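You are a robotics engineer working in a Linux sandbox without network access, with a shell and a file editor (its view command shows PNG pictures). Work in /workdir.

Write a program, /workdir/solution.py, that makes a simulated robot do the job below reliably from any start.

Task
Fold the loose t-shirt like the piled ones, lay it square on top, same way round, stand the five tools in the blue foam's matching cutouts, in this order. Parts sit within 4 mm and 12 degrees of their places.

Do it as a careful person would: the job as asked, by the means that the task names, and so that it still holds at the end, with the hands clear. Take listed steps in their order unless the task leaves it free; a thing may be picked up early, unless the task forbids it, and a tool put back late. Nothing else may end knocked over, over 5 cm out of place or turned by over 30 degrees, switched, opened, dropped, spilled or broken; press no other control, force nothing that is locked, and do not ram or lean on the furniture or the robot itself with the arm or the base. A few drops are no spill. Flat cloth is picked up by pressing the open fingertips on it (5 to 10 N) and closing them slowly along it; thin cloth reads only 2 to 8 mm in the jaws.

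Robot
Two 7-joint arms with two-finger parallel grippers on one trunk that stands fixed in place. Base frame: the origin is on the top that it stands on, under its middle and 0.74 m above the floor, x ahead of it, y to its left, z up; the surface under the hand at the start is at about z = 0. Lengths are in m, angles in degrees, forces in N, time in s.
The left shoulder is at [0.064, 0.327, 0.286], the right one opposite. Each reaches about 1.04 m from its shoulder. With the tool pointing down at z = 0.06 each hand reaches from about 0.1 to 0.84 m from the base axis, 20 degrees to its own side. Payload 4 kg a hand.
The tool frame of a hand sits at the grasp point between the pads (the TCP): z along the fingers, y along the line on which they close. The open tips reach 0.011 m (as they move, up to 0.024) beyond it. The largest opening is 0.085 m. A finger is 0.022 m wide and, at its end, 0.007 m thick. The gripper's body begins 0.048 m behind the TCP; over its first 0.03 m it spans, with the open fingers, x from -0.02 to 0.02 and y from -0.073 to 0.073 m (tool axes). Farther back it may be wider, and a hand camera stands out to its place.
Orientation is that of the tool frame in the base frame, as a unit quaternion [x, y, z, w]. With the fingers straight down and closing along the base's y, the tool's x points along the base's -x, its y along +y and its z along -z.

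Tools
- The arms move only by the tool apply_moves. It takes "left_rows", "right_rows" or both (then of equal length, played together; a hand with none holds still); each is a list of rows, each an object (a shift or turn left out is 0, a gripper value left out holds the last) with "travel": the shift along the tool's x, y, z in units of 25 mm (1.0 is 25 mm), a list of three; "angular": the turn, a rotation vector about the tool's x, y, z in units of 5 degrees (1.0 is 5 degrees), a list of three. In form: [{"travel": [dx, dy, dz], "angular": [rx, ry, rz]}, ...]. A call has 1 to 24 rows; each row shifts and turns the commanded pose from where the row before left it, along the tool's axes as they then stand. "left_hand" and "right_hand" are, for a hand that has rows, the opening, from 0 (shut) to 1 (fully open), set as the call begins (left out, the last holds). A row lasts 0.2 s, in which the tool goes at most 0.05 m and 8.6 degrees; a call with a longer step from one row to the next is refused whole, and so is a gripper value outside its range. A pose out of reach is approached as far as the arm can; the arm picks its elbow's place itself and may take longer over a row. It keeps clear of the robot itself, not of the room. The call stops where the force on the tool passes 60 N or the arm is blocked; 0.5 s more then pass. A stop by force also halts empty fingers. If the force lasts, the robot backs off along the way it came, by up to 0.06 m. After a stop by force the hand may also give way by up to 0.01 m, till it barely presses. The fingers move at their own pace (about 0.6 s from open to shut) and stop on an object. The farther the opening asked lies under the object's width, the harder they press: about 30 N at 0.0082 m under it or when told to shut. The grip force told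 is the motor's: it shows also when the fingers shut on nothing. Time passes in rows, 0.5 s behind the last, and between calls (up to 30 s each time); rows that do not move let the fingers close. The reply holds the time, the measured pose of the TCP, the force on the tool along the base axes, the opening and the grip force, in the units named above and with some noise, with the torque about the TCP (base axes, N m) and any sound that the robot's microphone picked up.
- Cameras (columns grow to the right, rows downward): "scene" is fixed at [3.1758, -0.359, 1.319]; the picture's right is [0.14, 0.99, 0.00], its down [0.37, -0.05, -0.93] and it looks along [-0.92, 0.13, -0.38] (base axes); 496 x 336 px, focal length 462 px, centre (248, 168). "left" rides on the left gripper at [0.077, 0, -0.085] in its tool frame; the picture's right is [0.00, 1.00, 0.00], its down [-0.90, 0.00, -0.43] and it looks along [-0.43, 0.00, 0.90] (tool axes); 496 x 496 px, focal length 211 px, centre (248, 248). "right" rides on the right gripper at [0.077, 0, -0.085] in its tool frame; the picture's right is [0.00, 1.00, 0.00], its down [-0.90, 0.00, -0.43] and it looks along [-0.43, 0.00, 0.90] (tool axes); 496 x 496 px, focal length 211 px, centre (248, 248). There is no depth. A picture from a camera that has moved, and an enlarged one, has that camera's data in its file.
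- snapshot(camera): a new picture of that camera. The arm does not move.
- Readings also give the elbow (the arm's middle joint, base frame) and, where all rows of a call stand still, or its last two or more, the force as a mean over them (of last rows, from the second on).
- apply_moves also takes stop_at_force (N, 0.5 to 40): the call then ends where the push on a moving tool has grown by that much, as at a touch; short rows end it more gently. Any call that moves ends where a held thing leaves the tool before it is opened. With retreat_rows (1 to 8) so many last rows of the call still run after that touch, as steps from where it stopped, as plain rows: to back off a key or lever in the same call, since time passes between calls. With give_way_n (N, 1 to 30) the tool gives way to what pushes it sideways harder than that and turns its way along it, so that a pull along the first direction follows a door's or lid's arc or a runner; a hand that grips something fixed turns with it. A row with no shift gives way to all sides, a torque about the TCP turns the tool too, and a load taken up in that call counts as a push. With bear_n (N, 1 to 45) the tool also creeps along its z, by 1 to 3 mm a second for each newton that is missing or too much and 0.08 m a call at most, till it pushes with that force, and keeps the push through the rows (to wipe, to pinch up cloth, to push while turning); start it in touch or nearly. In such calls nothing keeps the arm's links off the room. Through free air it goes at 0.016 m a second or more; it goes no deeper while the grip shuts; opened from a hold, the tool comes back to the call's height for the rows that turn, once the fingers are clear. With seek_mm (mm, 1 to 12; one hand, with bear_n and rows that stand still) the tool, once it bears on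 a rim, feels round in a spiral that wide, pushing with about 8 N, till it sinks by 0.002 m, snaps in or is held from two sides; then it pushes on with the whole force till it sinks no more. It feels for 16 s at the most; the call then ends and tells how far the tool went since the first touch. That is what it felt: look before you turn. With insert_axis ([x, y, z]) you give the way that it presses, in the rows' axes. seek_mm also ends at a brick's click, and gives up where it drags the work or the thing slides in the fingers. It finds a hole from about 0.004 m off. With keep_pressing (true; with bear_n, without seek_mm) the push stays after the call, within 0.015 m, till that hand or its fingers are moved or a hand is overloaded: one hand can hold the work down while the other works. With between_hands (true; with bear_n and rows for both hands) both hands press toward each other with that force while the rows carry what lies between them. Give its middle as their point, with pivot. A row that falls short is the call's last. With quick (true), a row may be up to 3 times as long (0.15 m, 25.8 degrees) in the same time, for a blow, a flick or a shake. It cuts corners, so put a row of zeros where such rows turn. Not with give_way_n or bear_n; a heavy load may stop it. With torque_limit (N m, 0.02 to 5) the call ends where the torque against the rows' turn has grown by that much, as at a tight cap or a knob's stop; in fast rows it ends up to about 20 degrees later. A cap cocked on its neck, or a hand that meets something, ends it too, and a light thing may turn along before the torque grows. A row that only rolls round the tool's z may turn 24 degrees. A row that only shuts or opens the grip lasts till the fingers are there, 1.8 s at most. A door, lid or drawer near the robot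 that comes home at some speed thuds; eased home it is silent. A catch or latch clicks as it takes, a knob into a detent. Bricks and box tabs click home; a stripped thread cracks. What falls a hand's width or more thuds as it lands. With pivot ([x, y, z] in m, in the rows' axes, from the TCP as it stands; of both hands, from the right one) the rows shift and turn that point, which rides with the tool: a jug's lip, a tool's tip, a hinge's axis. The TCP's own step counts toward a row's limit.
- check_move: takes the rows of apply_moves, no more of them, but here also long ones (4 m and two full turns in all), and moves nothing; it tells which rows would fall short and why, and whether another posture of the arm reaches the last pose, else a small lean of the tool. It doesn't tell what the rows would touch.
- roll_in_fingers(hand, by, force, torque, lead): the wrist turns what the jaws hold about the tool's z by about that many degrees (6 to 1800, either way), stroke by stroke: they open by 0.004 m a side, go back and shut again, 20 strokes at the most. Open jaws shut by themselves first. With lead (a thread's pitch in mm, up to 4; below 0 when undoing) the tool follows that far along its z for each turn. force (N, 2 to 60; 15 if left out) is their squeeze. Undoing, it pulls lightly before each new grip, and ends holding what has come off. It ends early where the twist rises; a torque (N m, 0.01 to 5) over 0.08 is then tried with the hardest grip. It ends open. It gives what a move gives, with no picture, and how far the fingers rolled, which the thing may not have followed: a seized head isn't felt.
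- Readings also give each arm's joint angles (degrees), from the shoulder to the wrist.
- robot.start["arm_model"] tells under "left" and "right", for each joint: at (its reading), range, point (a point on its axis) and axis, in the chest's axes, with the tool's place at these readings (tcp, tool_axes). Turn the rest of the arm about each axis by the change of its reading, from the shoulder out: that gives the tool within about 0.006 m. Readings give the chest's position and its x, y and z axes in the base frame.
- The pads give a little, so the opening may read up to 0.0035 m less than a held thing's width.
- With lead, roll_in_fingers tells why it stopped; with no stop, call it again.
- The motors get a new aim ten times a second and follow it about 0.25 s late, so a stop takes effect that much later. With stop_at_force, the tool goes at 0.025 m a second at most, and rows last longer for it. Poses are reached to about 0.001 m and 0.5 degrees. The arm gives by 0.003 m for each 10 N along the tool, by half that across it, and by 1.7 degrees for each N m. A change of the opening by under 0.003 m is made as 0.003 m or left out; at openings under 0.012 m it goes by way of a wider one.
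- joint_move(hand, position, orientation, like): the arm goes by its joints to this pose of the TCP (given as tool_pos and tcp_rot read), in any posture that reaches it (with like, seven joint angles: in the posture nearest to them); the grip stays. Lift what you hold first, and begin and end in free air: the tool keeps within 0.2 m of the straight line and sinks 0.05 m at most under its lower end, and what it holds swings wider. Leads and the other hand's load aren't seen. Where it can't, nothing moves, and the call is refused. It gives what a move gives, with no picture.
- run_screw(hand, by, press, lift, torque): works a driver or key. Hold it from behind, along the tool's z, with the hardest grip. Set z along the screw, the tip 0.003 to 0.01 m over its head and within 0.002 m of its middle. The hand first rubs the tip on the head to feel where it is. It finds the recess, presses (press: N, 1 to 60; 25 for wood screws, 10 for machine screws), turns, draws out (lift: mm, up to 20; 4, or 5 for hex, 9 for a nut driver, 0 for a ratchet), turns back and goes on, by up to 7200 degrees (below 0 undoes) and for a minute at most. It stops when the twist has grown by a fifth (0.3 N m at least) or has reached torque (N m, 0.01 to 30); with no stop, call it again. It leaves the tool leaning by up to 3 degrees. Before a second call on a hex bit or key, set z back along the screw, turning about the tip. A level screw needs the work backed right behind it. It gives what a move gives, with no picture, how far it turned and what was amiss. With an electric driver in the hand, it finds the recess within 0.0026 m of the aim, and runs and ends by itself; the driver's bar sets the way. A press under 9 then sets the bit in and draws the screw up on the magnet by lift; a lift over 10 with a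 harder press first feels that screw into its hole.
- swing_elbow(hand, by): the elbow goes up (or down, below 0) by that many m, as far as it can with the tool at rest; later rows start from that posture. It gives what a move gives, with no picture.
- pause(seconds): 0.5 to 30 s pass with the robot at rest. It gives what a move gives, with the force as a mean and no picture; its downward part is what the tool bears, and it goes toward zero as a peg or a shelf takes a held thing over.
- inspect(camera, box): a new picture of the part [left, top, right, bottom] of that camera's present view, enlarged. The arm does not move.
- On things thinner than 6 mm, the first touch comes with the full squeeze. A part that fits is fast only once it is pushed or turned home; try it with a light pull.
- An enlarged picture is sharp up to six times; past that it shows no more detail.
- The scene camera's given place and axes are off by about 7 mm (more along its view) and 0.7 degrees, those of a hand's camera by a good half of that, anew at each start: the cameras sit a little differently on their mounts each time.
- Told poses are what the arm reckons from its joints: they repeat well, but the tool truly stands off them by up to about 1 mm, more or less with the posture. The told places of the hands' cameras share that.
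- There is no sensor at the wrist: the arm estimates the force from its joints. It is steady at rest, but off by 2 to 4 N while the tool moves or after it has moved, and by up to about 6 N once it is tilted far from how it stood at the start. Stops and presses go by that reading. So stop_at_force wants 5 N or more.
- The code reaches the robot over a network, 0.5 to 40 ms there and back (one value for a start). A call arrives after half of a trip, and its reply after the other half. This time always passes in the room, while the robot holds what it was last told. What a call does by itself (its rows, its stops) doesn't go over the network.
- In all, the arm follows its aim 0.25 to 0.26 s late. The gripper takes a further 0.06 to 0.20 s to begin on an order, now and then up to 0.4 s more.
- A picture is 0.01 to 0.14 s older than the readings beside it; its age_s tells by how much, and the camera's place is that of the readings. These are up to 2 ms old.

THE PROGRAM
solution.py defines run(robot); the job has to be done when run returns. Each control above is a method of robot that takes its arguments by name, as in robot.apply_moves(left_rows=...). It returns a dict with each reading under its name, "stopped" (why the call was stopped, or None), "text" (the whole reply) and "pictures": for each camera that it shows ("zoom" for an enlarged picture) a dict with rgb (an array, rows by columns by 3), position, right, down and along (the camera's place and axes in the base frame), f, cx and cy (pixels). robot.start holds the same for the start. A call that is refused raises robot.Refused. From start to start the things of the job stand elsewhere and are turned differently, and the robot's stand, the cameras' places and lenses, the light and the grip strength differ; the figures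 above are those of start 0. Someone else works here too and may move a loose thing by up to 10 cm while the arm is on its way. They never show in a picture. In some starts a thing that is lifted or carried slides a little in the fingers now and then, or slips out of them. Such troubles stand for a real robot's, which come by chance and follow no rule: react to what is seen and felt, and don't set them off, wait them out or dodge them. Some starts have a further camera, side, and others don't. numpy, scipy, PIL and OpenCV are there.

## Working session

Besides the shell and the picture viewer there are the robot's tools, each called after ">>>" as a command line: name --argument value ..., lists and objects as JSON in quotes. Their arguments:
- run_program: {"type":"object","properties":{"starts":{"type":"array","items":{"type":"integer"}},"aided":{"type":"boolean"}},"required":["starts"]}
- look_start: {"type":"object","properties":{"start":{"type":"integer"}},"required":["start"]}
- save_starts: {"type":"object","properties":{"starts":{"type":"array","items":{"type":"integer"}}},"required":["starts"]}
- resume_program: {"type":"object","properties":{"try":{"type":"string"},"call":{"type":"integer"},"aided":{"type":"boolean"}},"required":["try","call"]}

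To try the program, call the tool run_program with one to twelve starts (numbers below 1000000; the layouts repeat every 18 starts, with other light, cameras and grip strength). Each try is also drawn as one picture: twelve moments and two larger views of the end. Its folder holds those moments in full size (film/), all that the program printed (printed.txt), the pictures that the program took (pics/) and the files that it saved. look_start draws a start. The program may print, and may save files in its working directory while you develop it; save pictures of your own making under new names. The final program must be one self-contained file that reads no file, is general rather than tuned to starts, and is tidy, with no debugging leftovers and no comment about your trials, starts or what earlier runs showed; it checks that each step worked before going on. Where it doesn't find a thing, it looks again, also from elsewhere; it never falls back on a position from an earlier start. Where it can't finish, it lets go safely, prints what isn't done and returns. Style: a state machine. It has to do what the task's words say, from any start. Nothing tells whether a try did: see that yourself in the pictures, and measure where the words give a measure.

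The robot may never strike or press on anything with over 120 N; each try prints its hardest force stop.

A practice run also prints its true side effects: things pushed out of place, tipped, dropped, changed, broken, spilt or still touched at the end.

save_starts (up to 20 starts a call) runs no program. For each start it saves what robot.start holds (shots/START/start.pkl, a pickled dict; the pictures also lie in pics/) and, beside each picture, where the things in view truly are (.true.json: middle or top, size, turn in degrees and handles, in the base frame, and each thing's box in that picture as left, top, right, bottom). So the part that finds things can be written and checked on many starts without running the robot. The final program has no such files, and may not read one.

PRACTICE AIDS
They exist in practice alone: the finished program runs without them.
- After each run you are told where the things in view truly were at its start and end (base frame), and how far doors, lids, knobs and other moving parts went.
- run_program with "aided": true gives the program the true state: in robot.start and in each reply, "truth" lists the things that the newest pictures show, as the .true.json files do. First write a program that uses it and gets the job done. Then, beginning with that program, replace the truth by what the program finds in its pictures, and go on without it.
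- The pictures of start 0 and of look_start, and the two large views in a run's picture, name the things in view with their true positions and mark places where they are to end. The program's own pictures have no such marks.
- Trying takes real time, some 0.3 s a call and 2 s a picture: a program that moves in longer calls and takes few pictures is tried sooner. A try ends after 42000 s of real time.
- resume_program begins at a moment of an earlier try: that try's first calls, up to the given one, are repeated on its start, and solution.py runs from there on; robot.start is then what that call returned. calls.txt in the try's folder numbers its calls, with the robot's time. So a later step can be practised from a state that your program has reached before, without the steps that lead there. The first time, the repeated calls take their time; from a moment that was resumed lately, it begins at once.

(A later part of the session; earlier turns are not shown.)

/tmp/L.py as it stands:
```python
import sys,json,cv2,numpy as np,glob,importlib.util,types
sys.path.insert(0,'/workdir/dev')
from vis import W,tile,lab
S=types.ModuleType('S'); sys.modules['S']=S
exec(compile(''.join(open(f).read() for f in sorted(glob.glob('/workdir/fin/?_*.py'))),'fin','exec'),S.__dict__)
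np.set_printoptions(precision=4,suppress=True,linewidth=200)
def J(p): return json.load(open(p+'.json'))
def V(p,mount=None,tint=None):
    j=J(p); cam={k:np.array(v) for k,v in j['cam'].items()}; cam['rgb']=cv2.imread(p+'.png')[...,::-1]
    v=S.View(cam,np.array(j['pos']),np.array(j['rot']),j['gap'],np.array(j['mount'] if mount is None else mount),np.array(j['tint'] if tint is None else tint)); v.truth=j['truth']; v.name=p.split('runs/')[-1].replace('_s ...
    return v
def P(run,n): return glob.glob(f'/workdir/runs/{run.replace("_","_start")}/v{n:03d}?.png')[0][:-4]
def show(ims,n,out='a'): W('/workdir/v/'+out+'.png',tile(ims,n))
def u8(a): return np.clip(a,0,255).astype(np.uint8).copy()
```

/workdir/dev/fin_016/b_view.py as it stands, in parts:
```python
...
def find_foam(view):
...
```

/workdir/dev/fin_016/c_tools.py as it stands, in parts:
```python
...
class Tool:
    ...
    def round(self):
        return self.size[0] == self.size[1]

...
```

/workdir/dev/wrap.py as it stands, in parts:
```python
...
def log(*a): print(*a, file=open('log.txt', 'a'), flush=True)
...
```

View /workdir/v/a.png

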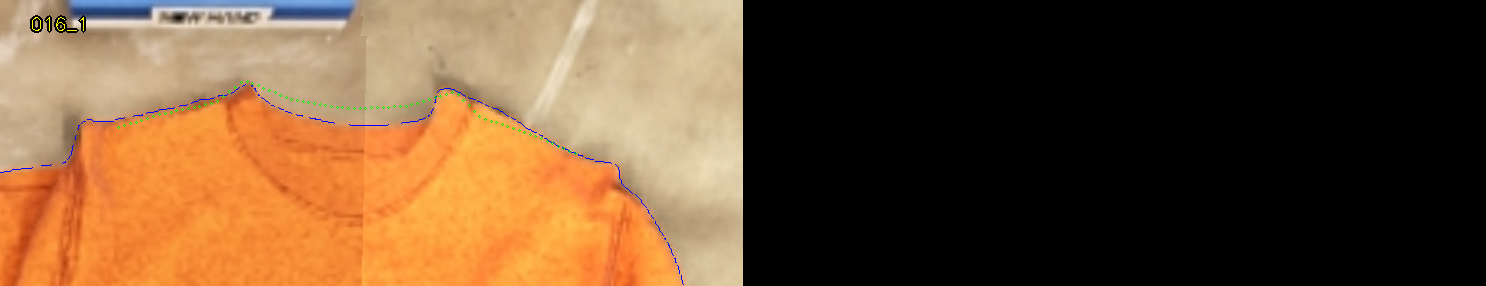

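```bash
cd /workdir/runs; for s in 0 187; do echo == $s; awk '/STATE stand_tools/{f=1} f' 016_start$s/log.txt | grep -v "^\[\|foam moved" | sed 's/np.float64//g; s/array//g' | awk '/touch/{printf "%s ", $2; next} {print}' | cut -c1-330 | head -60; done
```

```text
== 0
STATE stand_tools call 299
   spot level v302 (([ 0.3192, -0.3596,  0.017 ]), 'q', (0.87), 'stands') ('err', ([-1.8,  0.4,  0. ]), (0.3), 'tilt', 0)
   foam [ 0.307  -0.1037  0.    ] -89.8 {'tape': ([ 0.2752, -0.0589]), 'level': ([ 0.3518, -0.0685]), 'jar': ([ 0.2733, -0.1587]), 'padlock': ([ 0.3522, -0.1635]), 'penlight': ([ 0.3152, -0.1156])} ([0.308, -0.104, 0.011], 90.0)
   spot level v309 (([ 0.3191, -0.3598,  0.017 ]), 'q', (0.87), 'stands') ('err', ([-1.9,  0.2,  0. ]), (0.3), 'tilt', 0)
0.0218 0.0218 0.0331 0.022 0.0214 0.0219 0.0216 0.0216 0.0222 0.0215 SETBACK stand_tools the level does not go into its cutout
-0.0002 STATE stand_tools call 358
   spot tape v361 (([ 0.5299, -0.3597,  0.017 ]), 'q', (0.81), 'stands') ('err', ([-1.1,  0.3,  0. ]), (-0.4), 'tilt', 0)
   foam [ 0.3063 -0.1039  0.    ] -90.0 {'tape': ([ 0.2745, -0.0591]), 'level': ([ 0.3515, -0.0687]), 'jar': ([ 0.2728, -0.1588]), 'padlock': ([ 0.3515, -0.1635]), 'penlight': ([ 0.3146, -0.1156])} ([0.308, -0.104, 0.011], 90.0)
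   spot tape v368 (([ 0.5301, -0.3597,  0.017 ]), 'q', (0.81), 'stands') ('err', ([-0.9,  0.3,  0. ]), (-0.5), 'tilt', 0)
0.0083    spot tape v381 (([ 0.2742, -0.0573,  0.025 ]), 'q', (0.85), 'stands') ('err', ([-0.8,  0.7,  0. ]), (0.4), 'tilt', 0)
   spot jar v384 (([ 0.4218, -0.3604,  0.0285]), 'q', (0.9), 'stands') ('err', ([-1.2, -0.4, -0.5]), (-80.5), 'tilt', 0)
   foam [ 0.3065 -0.1039  0.    ] -90.0 {'tape': ([ 0.2747, -0.0591]), 'level': ([ 0.3517, -0.0687]), 'jar': ([ 0.273 , -0.1588]), 'padlock': ([ 0.3517, -0.1635]), 'penlight': ([ 0.3148, -0.1156])} ([0.308, -0.104, 0.011], 90.0)
   spot jar v391 (([ 0.4216, -0.3602,  0.0285]), 'q', (0.9), 'stands') ('err', ([-1.4, -0.2, -0.5]), (-83.0), 'tilt', 0)
0.0081    spot jar v404 (([ 0.2733, -0.1577,  0.0365]), 'q', (0.93), 'stands') ('err', ([-0.7,  0.3, -0.5]), (55.0), 'tilt', 0)
   spot penlight v408 (([0.5547, 0.8697, 0.036 ]), 'q', (1.0), 'stands') ('err', ([-0.3, -2.3, -0. ]), (22.0), 'tilt', 0)
   foam [ 0.3066 -0.105   0.    ] 89.7 {'tape': ([ 0.275 , -0.0601]), 'level': ([ 0.352, -0.07 ]), 'jar': ([ 0.2728, -0.1598]), 'padlock': ([ 0.3516, -0.1648]), 'penlight': ([ 0.3149, -0.1168])} ([0.308, -0.104, 0.011], 90.0)
   spot penlight v417 (([0.5548, 0.8697, 0.036 ]), 'q', (1.0), 'stands') ('err', ([-0.2, -2.3, -0. ]), (22.0), 'tilt', 0)
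0.0221 0.0221 0.0081    spot penlight v442 (([ 0.3146, -0.1158,  0.044 ]), 'q', (1.0), 'stands') ('err', ([-1.4, -0.8,  0. ]), (-9.0), 'tilt', 0)
   spot padlock v446 (([0.5556, 0.9394, 0.038 ]), 'q', (0.77), 'stands') ('err', ([ 0.6, -1.6,  0. ]), (-0.0), 'tilt', 0)
   foam [ 0.3066 -0.1051  0.    ] 89.7 {'tape': ([ 0.2751, -0.0601]), 'level': ([ 0.352 , -0.0701]), 'jar': ([ 0.2728, -0.1597]), 'padlock': ([ 0.3515, -0.1649]), 'penlight': ([ 0.3149, -0.1168])} ([0.308, -0.104, 0.011], 90.0)
   spot padlock v455 (([0.5556, 0.9395, 0.038 ]), 'q', (0.76), 'stands') ('err', ([ 0.6, -1.5,  0. ]), (-0.4), 'tilt', 0)
0.0225 0.0227 0.0086    spot padlock v480 (([ 0.3517, -0.1651,  0.046 ]), 'q', (0.73), 'stands') ('err', ([-0.3, -0.1,  0. ]), (-0.2), 'tilt', 0)
   spot level v483 (([ 0.5365, -0.0542,  0.017 ]), 'q', (0.87), 'stands') ('err', ([-1.5,  0.8,  0. ]), (0.5), 'tilt', 0)
   foam [ 0.3063 -0.1039  0.    ] 89.9 {'tape': ([ 0.2746, -0.0591]), 'level': ([ 0.3516, -0.0688]), 'jar': ([ 0.2727, -0.1588]), 'padlock': ([ 0.3515, -0.1636]), 'penlight': ([ 0.3147, -0.1156])} ([0.308, -0.104, 0.011], 90.0)
   spot level v490 (([ 0.5363, -0.0548,  0.017 ]), 'q', (0.87), 'stands') ('err', ([-1.7,  0.2,  0. ]), (0.5), 'tilt', 0)
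0.0215 0.0208 0.0086    spot level v511 (([ 0.3511, -0.0689,  0.025 ]), 'q', (0.82), 'stands') ('err', ([-0.9,  0.1,  0. ]), (-0.3), 'tilt', 0)
   spot level v514 (([ 0.3514, -0.0691,  0.025 ]), 'q', (0.79), 'stands') ('err', ([-0.6, -0.1,  0. ]), (-0.1), 'tilt', 0)
   spot tape v517 (([ 0.2739, -0.0574,  0.025 ]), 'q', (0.86), 'stands') ('err', ([-1.1,  0.6,  0. ]), (0.3), 'tilt', 0)
   spot jar v520 (([ 0.2735, -0.1579,  0.0365]), 'q', (0.92), 'stands') ('err', ([-0.5,  0.1, -0.5]), (52.5), 'tilt', 0)
   spot penlight v523 (([ 0.3146, -0.1162,  0.044 ]), 'q', (1.0), 'stands') ('err', ([-1.4, -1.2,  0. ]), (-9.0), 'tilt', 0)
   spot padlock v526 (([ 0.3517, -0.1648,  0.046 ]), 'q', (0.72), 'stands') ('err', ([-0.3,  0.2,  0. ]), (-0.0), 'tilt', 0)
STATE retire call 526
   T end {'centre': [0.297, 0.733, 0.051], 'corners': [[0.134, 0.878, 0.041], [0.122, 0.595, 0.059], [0.457, 0.602, 0.055], [0.451, 0.853, 0.08]], 'top_z': 0.09, 'own_corners': [[0.155, 0.708, 0.041], [0.166, 0.763, 0.041], [0.257, 0.694, 0.04], [0.259, 0.767, 0.047]], 'lies_open': 0.29, 'neck': [0.115, 0.724, 0.041]}
== 187
STATE stand_tools call 314
   spot level v317 (([ 0.4185, -0.3584,  0.017 ]), 'q', (0.87), 'stands') ('err', ([-1.5,  0.6,  0. ]), (-0.0), 'tilt', 0)
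   foam [ 0.3096 -0.1049  0.    ] 89.2 {'tape': ([ 0.2781, -0.0594]), 'level': ([ 0.3552, -0.0703]), 'jar': ([ 0.2747, -0.1597]), 'padlock': ([ 0.354 , -0.1657]), 'penlight': ([ 0.3175, -0.117 ])} ([0.31, -0.105, 0.011], 89.0)
   spot level v324 (([ 0.4183, -0.3583,  0.017 ]), 'q', (0.87), 'stands') ('err', ([-1.7,  0.7,  0. ]), (0.1), 'tilt', 0)
0.0208 0.0209 0.0077    spot level v345 (([ 0.3544, -0.0702,  0.025 ]), 'q', (0.83), 'stands') ('err', ([-0.6,  0.8,  0. ]), (0.1), 'tilt', 0)
   spot tape v348 (([ 0.5286, -0.3601,  0.017 ]), 'q', (0.85), 'stands') ('err', ([-1.4,  0.9,  0. ]), (-0.8), 'tilt', 0)
   foam [ 0.3095 -0.1047  0.    ] 89.3 {'tape': ([ 0.278 , -0.0591]), 'level': ([ 0.355, -0.07 ]), 'jar': ([ 0.2747, -0.1595]), 'padlock': ([ 0.3539, -0.1654]), 'penlight': ([ 0.3174, -0.1167])} ([0.31, -0.105, 0.011], 89.0)
   spot tape v355 (([ 0.5286, -0.3602,  0.017 ]), 'q', (0.84), 'stands') ('err', ([-1.4,  0.8,  0. ]), (-0.6), 'tilt', 0)
0.0214 0.0213 0.0075    spot tape v377 (([ 0.2777, -0.058 ,  0.025 ]), 'q', (0.88), 'stands') ('err', ([-0.3,  1. ,  0. ]), (-0.9), 'tilt', 0)
   spot jar v380 (([ 0.3201, -0.3593,  0.0285]), 'q', (0.91), 'stands') ('err', ([-0.9,  0.7, -0.5]), (-47.4), 'tilt', 0)
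   foam [ 0.3096 -0.1044  0.    ] 89.2 {'tape': ([ 0.2781, -0.0588]), 'level': ([ 0.3552, -0.0697]), 'jar': ([ 0.2748, -0.1592]), 'padlock': ([ 0.354 , -0.1652]), 'penlight': ([ 0.3175, -0.1165])} ([0.31, -0.105, 0.011], 89.0)
   spot jar v387 (([ 0.3202, -0.3593,  0.0285]), 'q', (0.91), 'stands') ('err', ([-0.8,  0.7, -0.5]), (-43.6), 'tilt', 0)
0.0082    spot jar v400 (([ 0.2753, -0.1584,  0.0365]), 'q', (0.92), 'stands') ('err', ([ 0.3,  0.6, -0.5]), (89.9), 'tilt', 0)
   spot penlight v404 (([0.555 , 0.8711, 0.036 ]), 'q', (1.0), 'stands') ('err', ([-3. , -0.9, -0. ]), (-68.0), 'tilt', 0)
   foam [ 0.3093 -0.1052  0.    ] 89.4 {'tape': ([ 0.2777, -0.0597]), 'level': ([ 0.3548, -0.0704]), 'jar': ([ 0.2747, -0.1601]), 'padlock': ([ 0.3539, -0.1658]), 'penlight': ([ 0.3173, -0.1173])} ([0.31, -0.105, 0.011], 89.0)
   spot penlight v413 (([0.5547, 0.8712, 0.036 ]), 'q', (1.0), 'stands') ('err', ([-3.3, -0.8, -0. ]), (-68.0), 'tilt', 0)
0.0075    spot penlight v430 (([ 0.3178, -0.1186,  0.044 ]), 'q', (1.0), 'stands') ('err', ([-1.2, -0.6,  0. ]), (-10.0), 'tilt', 0)
   spot padlock v434 (([0.5544, 0.941 , 0.038 ]), 'q', (0.77), 'stands') ('err', ([-2.6, -0. ,  0. ]), (-0.1), 'tilt', 0)
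   foam [ 0.3091 -0.1052  0.    ] 89.4 {'tape': ([ 0.2775, -0.0597]), 'level': ([ 0.3546, -0.0704]), 'jar': ([ 0.2744, -0.1601]), 'padlock': ([ 0.3537, -0.1658]), 'penlight': ([ 0.317 , -0.1172])} ([0.31, -0.105, 0.011], 89.0)
   spot padlock v443 (([0.555 , 0.9408, 0.038 ]), 'q', (0.78), 'stands') ('err', ([-2. , -0.2,  0. ]), (0.2), 'tilt', 0)
0.0216 0.0215 0.0214 0.0212 0.0212 0.0213 0.0209 0.0213 0.021 0.0215 SETBACK stand_tools the padlock does not go into its cutout
-0.0005 STATE stand_tools call 495
   spot padlock v498 (([0.4819, 0.1758, 0.038 ]), 'q', (0.8), 'stands') ('err', ([-2.1,  0.8,  0. ]), (-0.4), 'tilt', 0)
   foam [ 0.3083 -0.1036  0.    ] 89.6 {'tape': ([ 0.2765, -0.0583]), 'level': ([ 0.3537, -0.0687]), 'jar': ([ 0.2738, -0.1587]), 'padlock': ([ 0.3531, -0.1641]), 'penlight': ([ 0.3163, -0.1157])} ([0.309, -0.103, 0.011], 90.0)
   spot padlock v505 (([0.4814, 0.176 , 0.038 ]), 'q', (0.79), 'stands') ('err', ([-2.6,  1. ,  0. ]), (-0.2), 'tilt', 0)
0.0206 0.0205 0.0206 0.0206 0.0206 0.0206 0.0205 0.0204 0.0204 0.0204 SETBACK stand_tools the padlock does not go into its cutout
-0.0014 STATE stand_tools call 556
   spot padlock v559 (([0.4839, 0.1746, 0.038 ]), 'q', (0.79), 'stands') ('err', ([-2.1,  0.6,  0. ]), (0.1), 'tilt', 0)
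   foam [ 0.3083 -0.1041  0.    ] 89.9 {'tape': ([ 0.2764, -0.0589]), 'level': ([ 0.3536, -0.069 ]), 'jar': ([ 0.2741, -0.1593]), 'padlock': ([ 0.3534, -0.1644]), 'penlight': ([ 0.3164, -0.1161])} ([0.309, -0.104, 0.011], 90.0)
   spot padlock v566 (([0.484 , 0.1747, 0.038 ]), 'q', (0.79), 'stands') ('err', ([-2. ,  0.7,  0. ]), (-0.3), 'tilt', 0)
0.0226 0.0227 0.0226 0.0222 0.0226 0.0226 0.0223 0.0226 0.0225 0.0223 SETBACK stand_tools the padlock does not go into its cutout
0.0005 STATE stand_tools call 617
   spot padlock v620 (([0.4828, 0.1753, 0.038 ]), 'q', (0.79), 'stands') ('err', ([-2.2,  1.3,  0. ]), (-0.2), 'tilt', 0)
   foam [ 0.3083 -0.1039  0.    ] -90.0 {'tape': ([ 0.2763, -0.0588]), 'level': ([ 0.3535, -0.0687]), 'jar': ([ 0.2742, -0.1592]), 'padlock': ([ 0.3535, -0.1641]), 'penlight': ([ 0.3164, -0.1159])} ([0.309, -0.104, 0.011], 90.0)
   spot padlock v627 (([0.4827, 0.1748, 0.038 ]), 'q', (0.79), 'stands') ('err', ([-2.3,  0.8,  0. ]), (0.2), 'tilt', 0)
0.0228 0.0225 0.0217 0.0226 0.0227 0.0227 0.0227 0.0225 0.0223 0.0224 SETBACK stand_tools the padlock does not go into its cutout
0.0005 STATE stand_tools call 678
   spot padlock v681 (([0.4838, 0.1749, 0.038 ]), 'q', (0.79), 'stands') ('err', ([-1.2,  0.9,  0. ]), (-0.0), 'tilt', 0)
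   foam [ 0.3083 -0.1041  0.    ] 89.7 {'tape': ([ 0.2765, -0.0588]), 'level': ([ 0.3537, -0.0691]), 'jar': ([ 0.2739, -0.1591]), 'padlock': ([ 0.3532, -0.1645]), 'penlight': ([ 0.3163, -0.1161])} ([0.309, -0.104, 0.011], 90.0)
   spot padlock v688 (([0.4831, 0.1751, 0.038 ]), 'q', (0.79), 'stands') ('err', ([-1.9,  1.1,  0. ]), (0.1), 'tilt', 0)
0.0214 0.0217 0.0215 0.0216 0.0218 0.0216 0.0215 0.0215 0.0217 0.0216 SETBACK stand_tools the padlock does not go into its cutout
-0.0002 STATE stand_tools call 739
   spot padlock v742 (([0.4842, 0.1753, 0.038 ]), 'q', (0.79), 'stands') ('err', ([-1.8,  0.3,  0. ]), (0.2), 'tilt', 0)
   foam [ 0.3082 -0.104   0.    ] 89.7 {'tape': ([ 0.2764, -0.0587]), 'level': ([ 0.3536, -0.0689]), 'jar': ([ 0.2739, -0.1591]), 'padlock': ([ 0.3532, -0.1644]), 'penlight': ([ 0.3163, -0.116 ])} ([0.309, -0.104, 0.011], 90.0)
   spot padlock v749 (([0.4842, 0.1755, 0.038 ]), 'q', (0.79), 'stands') ('err', ([-1.8,  0.5,  0. ]), (-0.0), 'tilt', 0)
0.0209 0.0213 0.0209 0.0208 0.0211 0.0207 0.0208 0.0208 0.0211 0.0207 SETBACK stand_tools the padlock does not go into its cutout
-0.001 STATE stand_tools call 800
   spot padlock v803 (([0.483 , 0.1744, 0.038 ]), 'q', (0.8), 'stands') ('err', ([-2. ,  1.4,  0. ]), (0.5), 'tilt', 0)
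   foam [ 0.3087 -0.1042  0.    ] 89.8 {'tape': ([ 0.2769, -0.0589]), 'level': ([ 0.3541, -0.0691]), 'jar': ([ 0.2744, -0.1593]), 'padlock': ([ 0.3537, -0.1646]), 'penlight': ([ 0.3168, -0.1162])} ([0.309, -0.104, 0.011], 90.0)
   spot padlock v810 (([0.4829, 0.1741, 0.038 ]), 'q', (0.79), 'stands') ('err', ([-2.1,  1.1,  0. ]), (0.3), 'tilt', 0)
0.0224 0.0224 0.0084    spot padlock v834 (([ 0.3531, -0.1649,  0.046 ]), 'q', (0.71), 'stands') ('err', ([-0.9,  0.1,  0. ]), (-1.1), 'tilt', 0)
   spot level v837 (([ 0.3536, -0.0692,  0.025 ]), 'q', (0.81), 'stands') ('err', ([-0.4, -0.2,  0. ]), (-0.5), 'tilt', 0)
   spot tape v840 (([ 0.277 , -0.0577,  0.025 ]), 'q', (0.88), 'stands') ('err', ([0. , 0.3, 0. ]), (-0.6), 'tilt', 0)
   spot jar v843 (([ 0.275 , -0.1576,  0.0365]), 'q', (0.92), 'stands') ('err', ([-0. ,  0.4, -0.5]), (-89.1), 'tilt', 0)
   spot penlight v846 (([ 0.3174, -0.1176,  0.044 ]), 'q', (1.0), 'stands') ('err', ([-1.6, -0.6,  0. ]), (-11.0), 'tilt', 0)
   spot padlock v849 (([ 0.3531, -0.1655,  0.046 ]), 'q', (0.7), 'stands') ('err', ([-0.9, -0.5,  0. ]), (-0.9), 'tilt', 0)
STATE retire call 849
   T end {'centre': [0.201, 0.737, 0.053], 'corners': [[0.024, 0.632, 0.04], [0.325, 0.583, 0.076], [0.354, 0.851, 0.048], [0.086, 0.93, 0.046]], 'top_z': 0.093, 'own_corners': [[0.059, 0.701, 0.046], [0.085, 0.821, 0.041], [0.152, 0.723, 0.04], [0.148, 0.737, 0.043]], 'lies_open': 0.3, 'neck': [0.035, 0.789, 0.042]}
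```

```bash
cd /workdir/runs; for s in 2 3 4 5 7 9 13 14 43; do echo -n "$s: "; awk '/STATE stand_tools/{f=1} f' 016_start$s/log.txt | awk '/touch/{printf "%s ", $2; t=1; next} /spot/&&t{printf "%s | ", $2; t=0} /SETBACK/{printf "SB "}'; echo; done; grep -h "MOVED\|SETBACK" 016_start{9,13,43,187,2}/log.txt | grep -v "tool foam" | cut -c1-160
```

```text
2: 0.0089 level | SB 0.0083 jar | 0.0086 penlight | 0.0081 padlock | 0.0082 tape | 
3: 0.0077 level | 0.0076 tape | 0.0082 jar | 0.0079 penlight | 0.0083 padlock | 
4: 0.0083 level | 0.0082 tape | 0.0084 jar | 0.0079 penlight | 0.0087 padlock | 
5: 0.0212 0.0209 0.0076 level | 0.0224 0.0227 0.0083 tape | 0.0217 0.008 jar | 0.0075 penlight | 0.0227 0.0225 0.0086 padlock | 
7: 0.0083 level | 0.0085 tape | 0.0217 0.0085 jar | 0.0075 penlight | 0.0074 padlock | 
9: 0.0077 level | 0.009 tape | 0.0084 jar | 0.0249 0.0113 penlight | 0.0214 0.0082 padlock | 
13: SB 0.0081 tape | 0.0225 0.0092 jar | 0.0255 0.0115 penlight | 0.0219 0.0084 padlock | 0.0083 level | 
14: 0.0081 level | 0.0223 0.0088 tape | 0.009 jar | 0.009 penlight | 0.0221 0.0208 0.0219 0.0218 0.0081 padlock | 
43: 0.0082 level | 0.0093 tape | 0.0086 jar | 0.0079 penlight | 0.009 padlock | 
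   MOVED pocket level [0.556, -0.048, 0.017] [0.511, -0.074, 0.017] 0
SETBACK park_tools the level has not stayed where it was put
SETBACK park_tools stopped in row 18 (left hand): the held thing left the tool; the commanded pose is now the measured one
SETBACK stand_tools stopped in row 7 (right hand): the held thing left the tool; the commanded pose is now the measured one
   MOVED pocket tape [0.445, -0.213, 0.017] [0.401, -0.237, 0.017] 0
   MOVED pocket tape [0.401, -0.237, 0.017] [0.377, -0.251, 0.017] 0
SETBACK park_tools the tape is not in the fingers
   MOVED pocket level [0.538, -0.21, 0.017] [0.536, -0.13, 0.017] 0
SETBACK park_tools the level is not in the fingers
SETBACK stand_tools the padlock does not go into its cutout
SETBACK stand_tools the padlock does not go into its cutout
SETBACK stand_tools the padlock does not go into its cutout
SETBACK stand_tools the padlock does not go into its cutout
SETBACK stand_tools the padlock does not go into its cutout
SETBACK stand_tools the padlock does not go into its cutout
SETBACK spread the shirt has moved
SETBACK spread the shirt has moved
SETBACK spread the shirt has moved
SETBACK spread the shirt has moved
SETBACK stand_tools stopped in row 8 (right hand): the held thing left the tool; the commanded pose is now the measured one
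```

```bash
cd /tmp; cat > f1.py <<'EOF'
from L import *
for run,n in (('016_187',320),('016_0',305),('016_3',0),('016_1',251)):
    L=open(f'/workdir/runs/{run.replace("_","_start")}/log.txt').read().split('\n')
    i=[k for k,l in enumerate(L) if l.startswith('STATE stand_tools')][0]; n0=int(L[i].split()[-1])
    for n in range(n0+5,n0+9):
        try: v=V(P(run,n))
        except IndexError: continue
        f=S.find_foam(v)
        if f and v.focal>400: print(run,n,round(f.outline.length,4),round(f.outline.width,4),{k:(round(c.length*1000,1),round(c.width*1000,1),round(c.yaw,1)) for k,c in f.cutouts.items()})
print([(t['name'],t.get('size')) for t in v.truth])
EOF
python3 f1.py | sed 's/np.float64//g'; cd /workdir/runs; grep -l seek_mm */*.txt | head; grep -n "seek_mm" ../dev/*.py | head -5 | cut -c1-200; awk '/STATE stand_tools/{f=1} f' 016_start0/log.txt | sed -n 8,32p | cut -c1-200
```

```text
016_187 321 0.1904 0.1442 {'tape': ((63.9), (53.6), (89.5)), 'level': ((93.4), (21.8), (89.2)), 'jar': ((44.5), (44.4), (56.2)), 'padlock': ((41.6), (25.6), (-90.0)), 'penlight': ((33.7), (33.6), (86.2))}
016_0 306 0.1895 0.1436 {'tape': ((64.0), (53.2), (-90.0)), 'level': ((92.8), (21.6), (-90.0)), 'jar': ((44.3), (44.2), (-37.0)), 'padlock': ((41.2), (25.6), (-90.0)), 'penlight': ((33.6), (33.4), (-70.2))}
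016_3 306 0.1892 0.1432 {'tape': ((63.6), (52.8), (-90.0)), 'level': ((92.8), (21.6), (89.8)), 'jar': ((44.1), (44.0), (55.4)), 'padlock': ((41.2), (25.6), (-90.0)), 'penlight': ((33.3), (33.2), (86.4))}
016_1 252 0.191 0.1448 {'tape': ((63.6), (53.6), (-90.0)), 'level': ((93.6), (21.6), (-90.0)), 'jar': ((44.6), (44.4), (-34.6)), 'penlight': ((33.6), (33.6), (-19.6))}
[('crew t-shirt', None), ('earplug jar', [0.044, 0.044, 0.057]), ('pocket tape', [0.06, 0.05, 0.034]), ('pocket level', [0.09, 0.018, 0.034]), ('lockout padlock', [0.038, 0.022, 0.076]), ('penlight', [0.031, 0.031, 0.072]), ('tool foam', [0.19, 0.144, 0.022]), ('folded crew t-shirt', [0.286, 0.372, 0.02]), ('folded crew t-shirt', [0.286, 0.372, 0.02])]
[310] apply t=520.4 real=6324  | r [ 0.3186 -0.3599  0.0468] f-7 g31.6 F[-0.4, 1.9, 1.1] gf0.2 q[  3  24  12 134 -10  27  11] 
[311] apply t=522.1 real=6330 {'stop_at_force': 8} | r [ 0.3182 -0.3591  0.0187] f-7 g31.6 F[-2.7, 1.7, 0.6] gf0.2 q[  1  29  10 136 -13  21  13] 
[312] apply t=523.2 real=6334  | r [ 0.3181 -0.3591  0.0188] f-7 g18.0 F[-2.9, 1.7, 0.8] gf30.0 q[  1  29  10 136 -13  21  13] 
[313] apply t=526.9 real=6351  | r [ 0.3519 -0.0693  0.0594] f90 g18.0 F[-1.4, 1.8, -1.3] gf29.9 q[ 37  32 -10 111  14  41  33] 
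   foam moved? v314 False
[315] apply t=527.8 real=6356  | r [ 0.3521 -0.0699  0.0598] f90 g18.0 F[-0.8, 1.0, -1.6] gf29.6 q[ 37  33 -10 111  14  42  33] 
[316] apply t=529.9 real=6366 {'stop_at_force': 6} | r [ 0.3514 -0.0695  0.0409] f90 g18.0 F[-2.1, 1.5, 0.7] gf29.2 q[ 38  35 -10 112  15  38  32] stopped in row 8 (right hand): the force on the tool 
   touch 0.0218
[317] apply t=530.6 real=6369  | r [ 0.352  -0.0702  0.059 ] f90 g18.0 F[-1.1, 0.6, -0.6] gf29.8 q[ 37  33 -11 111  14  41  33] 
   foam moved? v318 False
[319] apply t=531.5 real=6374  | r [ 0.3516 -0.0668  0.0584] f90 g18.0 F[-0.9, 2.8, -1.4] gf30.1 q[ 37  33 -11 110  14  42  33] 
[320] apply t=533.6 real=6383 {'stop_at_force': 6} | r [ 0.352  -0.0673  0.0409] f90 g18.0 F[-1.8, 1.3, 1.9] gf30.4 q[ 38  35 -10 111  15  39  32] stopped in row 8 (right hand): the force on the tool 
   touch 0.0218
[321] apply t=534.3 real=6386  | r [ 0.3512 -0.0681  0.0589] f90 g18.0 F[-1.8, 1.5, 0.8] gf30.1 q[ 38  33 -10 111  15  42  32] 
   foam moved? v322 False
[323] apply t=535.2 real=6391  | r [ 0.3523 -0.071   0.0586] f90 g18.0 F[-0.6, 2.5, -2.7] gf30.2 q[ 37  33 -11 111  14  41  33] 
[324] apply t=536.6 real=6399 {'stop_at_force': 6} | r [ 0.352  -0.0723  0.0522] f90 g18.0 F[-2.0, 1.1, -0.8] gf29.9 q[ 37  33 -11 112  14  40  33] stopped in row 5 (right hand): the force on the tool
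   touch 0.0331
[325] apply t=537.4 real=6402  | r [ 0.3519 -0.0715  0.0703] f90 g18.0 F[-1.4, 1.5, -0.4] gf29.7 q[ 36  31 -11 111  14  43  33] 
   foam moved? v326 False
[327] apply t=538.2 real=6407  | r [ 0.349  -0.0698  0.0708] f90 g18.0 F[0.1, 0.6, -0.8] gf29.8 q[ 37  31 -12 111  14  43  33] 
[328] apply t=540.9 real=6418 {'stop_at_force': 6} | r [ 0.3506 -0.07    0.041 ] f90 g18.0 F[-2.7, 0.8, 1.3] gf30.0 q[ 38  35 -10 112  15  38  31] stopped in row 11 (right hand): the force on the tool
   touch 0.022
[329] apply t=541.6 real=6421  | r [ 0.3499 -0.0694  0.0591] f90 g18.0 F[-1.1, 0.9, -1.3] gf29.5 q[ 37  33 -11 111  14  42  33] 
   foam moved? v330 False
```

```bash
cd /workdir/runs; awk '/STATE stand_tools call 495/{f=1} f' 016_start187/log.txt | sed -n 1,32p | cut -c1-200;  awk '/STATE stand_tools call 800/{f=1} f' 016_start187/log.txt | sed -n 1,28p | cut -c1-200; grep mount 016_start*/log.txt
```

```text
STATE stand_tools call 495
[496] apply t=802.8 real=8952  | l [0.4643 0.1829 0.1389] f-20 g85.3 F[-0.5, -0.2, -1.2] gf0.0 q[ 16  26  -5 102   3  52  -3] 
   spot padlock v498 (array([0.4819, 0.1758, 0.038 ]), 'q', np.float64(0.8), 'stands') ('err', array([-2.1,  0.8,  0. ]), np.float64(-0.4), 'tilt', 0)
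[499] apply t=805.8 real=8962  | l [ 0.2847 -0.063   0.2008] f-60 g85.3 F[0.1, 0.8, -1.0] gf0.0 q[ 46  25 -20  92   9  65  -8] 
   foam [ 0.3083 -0.1036  0.    ] 89.6 {'tape': array([ 0.2765, -0.0583]), 'level': array([ 0.3537, -0.0687]), 'jar': array([ 0.2738, -0.1587]), 'padlock': array([ 0.3531, -0.1641]), 'penlight': array
[503] apply t=809.3 real=8973  | l [0.464  0.1829 0.1421] f-20 g85.3 F[-1.0, -0.5, -0.8] gf0.0 q[ 16  26  -5 102   3  53  -3] 
   spot padlock v505 (array([0.4814, 0.176 , 0.038 ]), 'q', np.float64(0.79), 'stands') ('err', array([-2.6,  1. ,  0. ]), np.float64(-0.2), 'tilt', 0)
[506] apply t=812.2 real=8982  | l [0.4814 0.1767 0.0885] f-20 g35.6 F[0.2, 0.3, -0.9] gf0.1 q[ 16  32  -5 102   4  46  -3] 
[507] apply t=815.5 real=8989 {'stop_at_force': 8} | l [0.4815 0.1766 0.0211] f-20 g35.6 F[-1.2, 0.7, -1.4] gf0.0 q[ 17  40  -4 105   4  36  -3] 
[508] apply t=816.7 real=8991  | l [0.4815 0.1767 0.0208] f-20 g22.0 F[-1.2, 0.4, -1.2] gf22.3 q[ 17  40  -4 106   4  35  -4] 
[509] apply t=822.1 real=9006  | l [ 0.3726 -0.1522  0.1209] f-87 g22.0 F[0.0, 1.2, -1.1] gf22.1 q[ 47  46 -20  71  16  66  19] 
[510] apply t=823.0 real=9010  | l [ 0.3518 -0.1643  0.1198] f-90 g22.0 F[-2.1, 1.5, -0.5] gf21.5 q[ 49  46 -21  72  16  66  19] 
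   foam moved? v511 False
[512] apply t=824.0 real=9015  | l [ 0.3534 -0.1632  0.1194] f-90 g22.0 F[-2.1, 1.5, -0.7] gf22.2 q[ 48  46 -21  72  16  65  19] 
[513] apply t=829.1 real=9042 {'stop_at_force': 6} | l [ 0.3532 -0.1658  0.0426] f-90 g22.0 F[-0.4, -0.2, -0.6] gf22.2 q[ 49  51 -19  76  18  56  18] stopped in row 23 (left hand): the force on the to
   touch 0.0206
[514] apply t=829.9 real=9046  | l [ 0.353  -0.1623  0.0603] f-90 g22.0 F[1.0, 0.2, -1.1] gf21.4 q[ 49  50 -19  75  18  58  18] 
   foam moved? v515 False
[516] apply t=830.8 real=9051  | l [ 0.3532 -0.1674  0.0598] f-90 g22.0 F[-0.9, 0.2, -2.0] gf21.4 q[ 49  50 -20  74  18  58  18] 
[517] apply t=833.2 real=9060 {'stop_at_force': 6} | l [ 0.3531 -0.1665  0.0425] f-90 g22.0 F[-0.9, 0.0, -1.4] gf22.2 q[ 49  51 -19  76  18  56  18] stopped in row 9 (left hand): the force on the tool
   touch 0.0205
[518] apply t=833.9 real=9062  | l [ 0.353  -0.1655  0.0607] f-90 g22.0 F[0.4, 0.5, -0.8] gf21.4 q[ 49  50 -20  74  17  59  18] 
   foam moved? v519 False
[520] apply t=834.8 real=9066  | l [ 0.353  -0.1627  0.0607] f-90 g22.0 F[-0.8, -0.2, -0.9] gf21.4 q[ 49  50 -20  76  18  58  18] 
[521] apply t=837.0 real=9072 {'stop_at_force': 6} | l [ 0.3531 -0.1615  0.0426] f-90 g22.0 F[-1.0, -0.2, 1.5] gf21.5 q[ 49  51 -19  77  18  55  18] stopped in row 8 (left hand): the force on the tool
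   touch 0.0206
[522] apply t=837.8 real=9074  | l [ 0.3535 -0.1616  0.0599] f-90 g22.0 F[-0.4, 0.8, -0.6] gf21.6 q[ 49  50 -20  76  18  58  18] 
   foam moved? v523 False
[524] apply t=838.7 real=9077  | l [ 0.3552 -0.1646  0.0607] f-90 g22.0 F[-1.1, 1.2, -0.3] gf22.2 q[ 49  50 -19  74  18  59  18] 
[525] apply t=840.9 real=9082 {'stop_at_force': 6} | l [ 0.3552 -0.1652  0.0426] f-90 g22.0 F[-1.4, 0.2, -0.4] gf22.1 q[ 49  51 -19  76  18  56  18] stopped in row 8 (left hand): the force on the tool
   touch 0.0206
[526] apply t=841.7 real=9083  | l [ 0.355  -0.1629  0.06  ] f-90 g22.0 F[-1.4, 0.7, -2.1] gf22.1 q[ 49  50 -20  75  18  58  18] 
STATE stand_tools call 800
[801] apply t=1182.1 real=9968  | l [0.464  0.1812 0.1399] f-20 g85.3 F[-0.1, 1.2, -0.5] gf0.0 q[ 17  26  -4 102   3  52  -3] 
   spot padlock v803 (array([0.483 , 0.1744, 0.038 ]), 'q', np.float64(0.8), 'stands') ('err', array([-2. ,  1.4,  0. ]), np.float64(0.5), 'tilt', 0)
[804] apply t=1185.0 real=9975  | l [ 0.2826 -0.0607  0.2006] f-60 g85.3 F[-1.5, 2.0, -0.5] gf0.0 q[ 47  25 -20  92   9  65  -8] 
   foam [ 0.3087 -0.1042  0.    ] 89.8 {'tape': array([ 0.2769, -0.0589]), 'level': array([ 0.3541, -0.0691]), 'jar': array([ 0.2744, -0.1593]), 'padlock': array([ 0.3537, -0.1646]), 'penlight': array
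[808] apply t=1187.5 real=9982  | l [0.4649 0.1813 0.1386] f-20 g85.3 F[0.2, 0.7, -1.2] gf0.1 q[ 16  26  -5 102   2  53  -2] 
   spot padlock v810 (array([0.4829, 0.1741, 0.038 ]), 'q', np.float64(0.79), 'stands') ('err', array([-2.1,  1.1,  0. ]), np.float64(0.3), 'tilt', 0)
[811] apply t=1189.5 real=9987  | l [0.4828 0.174  0.0884] f-20 g36.0 F[0.5, -1.5, -0.6] gf0.1 q[ 17  32  -5 102   3  45  -3] 
[812] apply t=1192.9 real=9993 {'stop_at_force': 8} | l [0.4831 0.1746 0.0225] f-20 g36.0 F[-0.4, -0.2, -1.5] gf0.0 q[ 18  40  -4 105   4  36  -4] 
[813] apply t=1194.4 real=9996  | l [0.4831 0.1745 0.0225] f-20 g22.0 F[-0.6, -0.1, -1.0] gf21.9 q[ 18  40  -4 105   4  36  -4] 
[814] apply t=1200.0 real=10009  | l [ 0.373  -0.1533  0.1203] f-86 g22.0 F[-1.0, -0.8, -2.1] gf22.1 q[ 47  46 -20  71  15  66  19] 
[815] apply t=1200.7 real=10012  | l [ 0.3535 -0.1644  0.1194] f-90 g22.0 F[0.8, 0.9, -1.3] gf22.0 q[ 49  46 -21  71  16  66  20] 
   foam moved? v816 False
[817] apply t=1201.6 real=10015  | l [ 0.3535 -0.1646  0.1193] f-90 g22.0 F[0.7, 1.2, -1.3] gf21.9 q[ 49  46 -21  71  16  66  20] 
[818] apply t=1206.5 real=10027 {'stop_at_force': 6} | l [ 0.3539 -0.1654  0.0444] f-89 g22.0 F[-0.1, 1.1, -0.2] gf21.7 q[ 49  51 -19  76  18  56  18] stopped in row 22 (left hand): the force on the t
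   touch 0.0224
[819] apply t=1207.3 real=10028  | l [ 0.3531 -0.1629  0.0623] f-89 g22.0 F[-2.3, 0.1, -2.1] gf21.6 q[ 49  50 -19  75  17  59  18] 
   foam moved? v820 False
[821] apply t=1208.2 real=10031  | l [ 0.3539 -0.1672  0.0617] f-90 g22.0 F[-0.1, 1.0, -2.3] gf22.1 q[ 49  50 -20  74  17  59  18] 
[822] apply t=1210.3 real=10036 {'stop_at_force': 6} | l [ 0.354  -0.1671  0.0444] f-90 g22.0 F[-1.7, 1.3, -0.2] gf21.7 q[ 49  51 -19  75  18  56  18] stopped in row 8 (left hand): the force on the to
   touch 0.0224
[823] apply t=1211.1 real=10038  | l [ 0.3534 -0.1669  0.0618] f-89 g22.0 F[-0.4, 1.5, -1.6] gf22.1 q[ 49  50 -19  74  17  59  18] 
   foam moved? v824 False
[825] apply t=1212.2 real=10041  | l [ 0.3538 -0.1624  0.0624] f-90 g22.0 F[0.1, 1.4, -1.0] gf22.2 q[ 49  50 -20  75  17  58  19] 
[826] apply t=1215.1 real=10047 {'stop_at_force': 6} | l [ 0.3541 -0.1627  0.0304] f-89 g22.0 F[-1.0, 0.9, 0.0] gf21.9 q[ 50  52 -18  77  18  54  17] stopped in row 11 (left hand): the force on the to
   touch 0.0084
   foam moved? v827 False
[828] apply t=1216.6 real=10052  | l [ 0.3541 -0.1628  0.0303] f-89 g36.4 F[-0.9, 0.7, -0.6] gf0.0 q[ 50  52 -18  77  18  54  17] 
016_start0/log.txt:   mount left [-0.0011  0.0035  0.0016  0.0327  0.2368 -0.1579]
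016_start0/log.txt:   mount right [ 0.0036 -0.0008  0.0032  0.4508  0.2513 -0.0404]
016_start1/log.txt:   mount left [ 0.0015 -0.0064 -0.0018 -0.4853  0.3013  0.0037]
016_start1/log.txt:   mount right [ 0.0008 -0.0017  0.0053 -0.2009  0.1871 -0.0377]
016_start13/log.txt:   mount left [-0.0019 -0.0027 -0.008  -0.1614  0.0541 -0.1692]
016_start13/log.txt:   mount right [-0.0001  0.0033 -0.0003 -0.0278 -0.3131  0.1523]
016_start14/log.txt:   mount left [-0.0052 -0.003   0.0063  0.127   0.0667 -0.1406]
016_start14/log.txt:   mount right [ 0.0003 -0.0042  0.001   0.3308  0.0043 -0.1025]
016_start187/log.txt:   mount left [-0.0021  0.003  -0.0005 -0.2051  0.2454 -0.0614]
016_start187/log.txt:   mount right [-0.0045  0.0018  0.0015 -0.1451 -0.1649 -0.0456]
016_start2/log.txt:   mount left [-0.0027 -0.0019 -0.0068  0.1179  0.2334 -0.1254]
016_start2/log.txt:   mount right [ 0.0013  0.0012 -0.0096 -0.4611  0.0039  0.1301]
016_start3/log.txt:   mount left [ 0.0021 -0.001   0.0096  0.3254 -0.5348  0.072 ]
016_start3/log.txt:   mount right [ 0.0027 -0.0005 -0.0012 -0.1495  0.2032  0.0499]
016_start4/log.txt:   mount left [-0.0021 -0.0023  0.0016 -0.2886 -0.1641  0.0976]
016_start4/log.txt:   mount right [-0.0014  0.0056  0.0046 -0.0657 -0.198   0.0032]
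016_start43/log.txt:   mount left [ 0.0051 -0.0029 -0.0004 -0.1306  0.3196  0.1599]
016_start43/log.txt:   mount right [-0.0022  0.0026  0.0023  0.0295  0.1039 -0.1024]
016_start5/log.txt:   mount left [-0.0004  0.0005 -0.0002 -0.1412 -0.4069  0.0257]
016_start5/log.txt:   mount right [-0.0005  0.0011 -0.0005 -0.0038 -0.4171 -0.0262]
016_start7/log.txt:   mount left [ 0.0025 -0.0001  0.0018  0.0588  0.2766  0.0296]
016_start7/log.txt:   mount right [-0.0012  0.0003 -0.0063 -0.11    0.04    0.1363]
016_start9/log.txt:   mount left [ 0.0021  0.0022 -0.0004 -0.2488  0.327  -0.0939]
016_start9/log.txt:   mount right [-0.001  -0.0023  0.0013  0.1548  0.076   0.0135]
```

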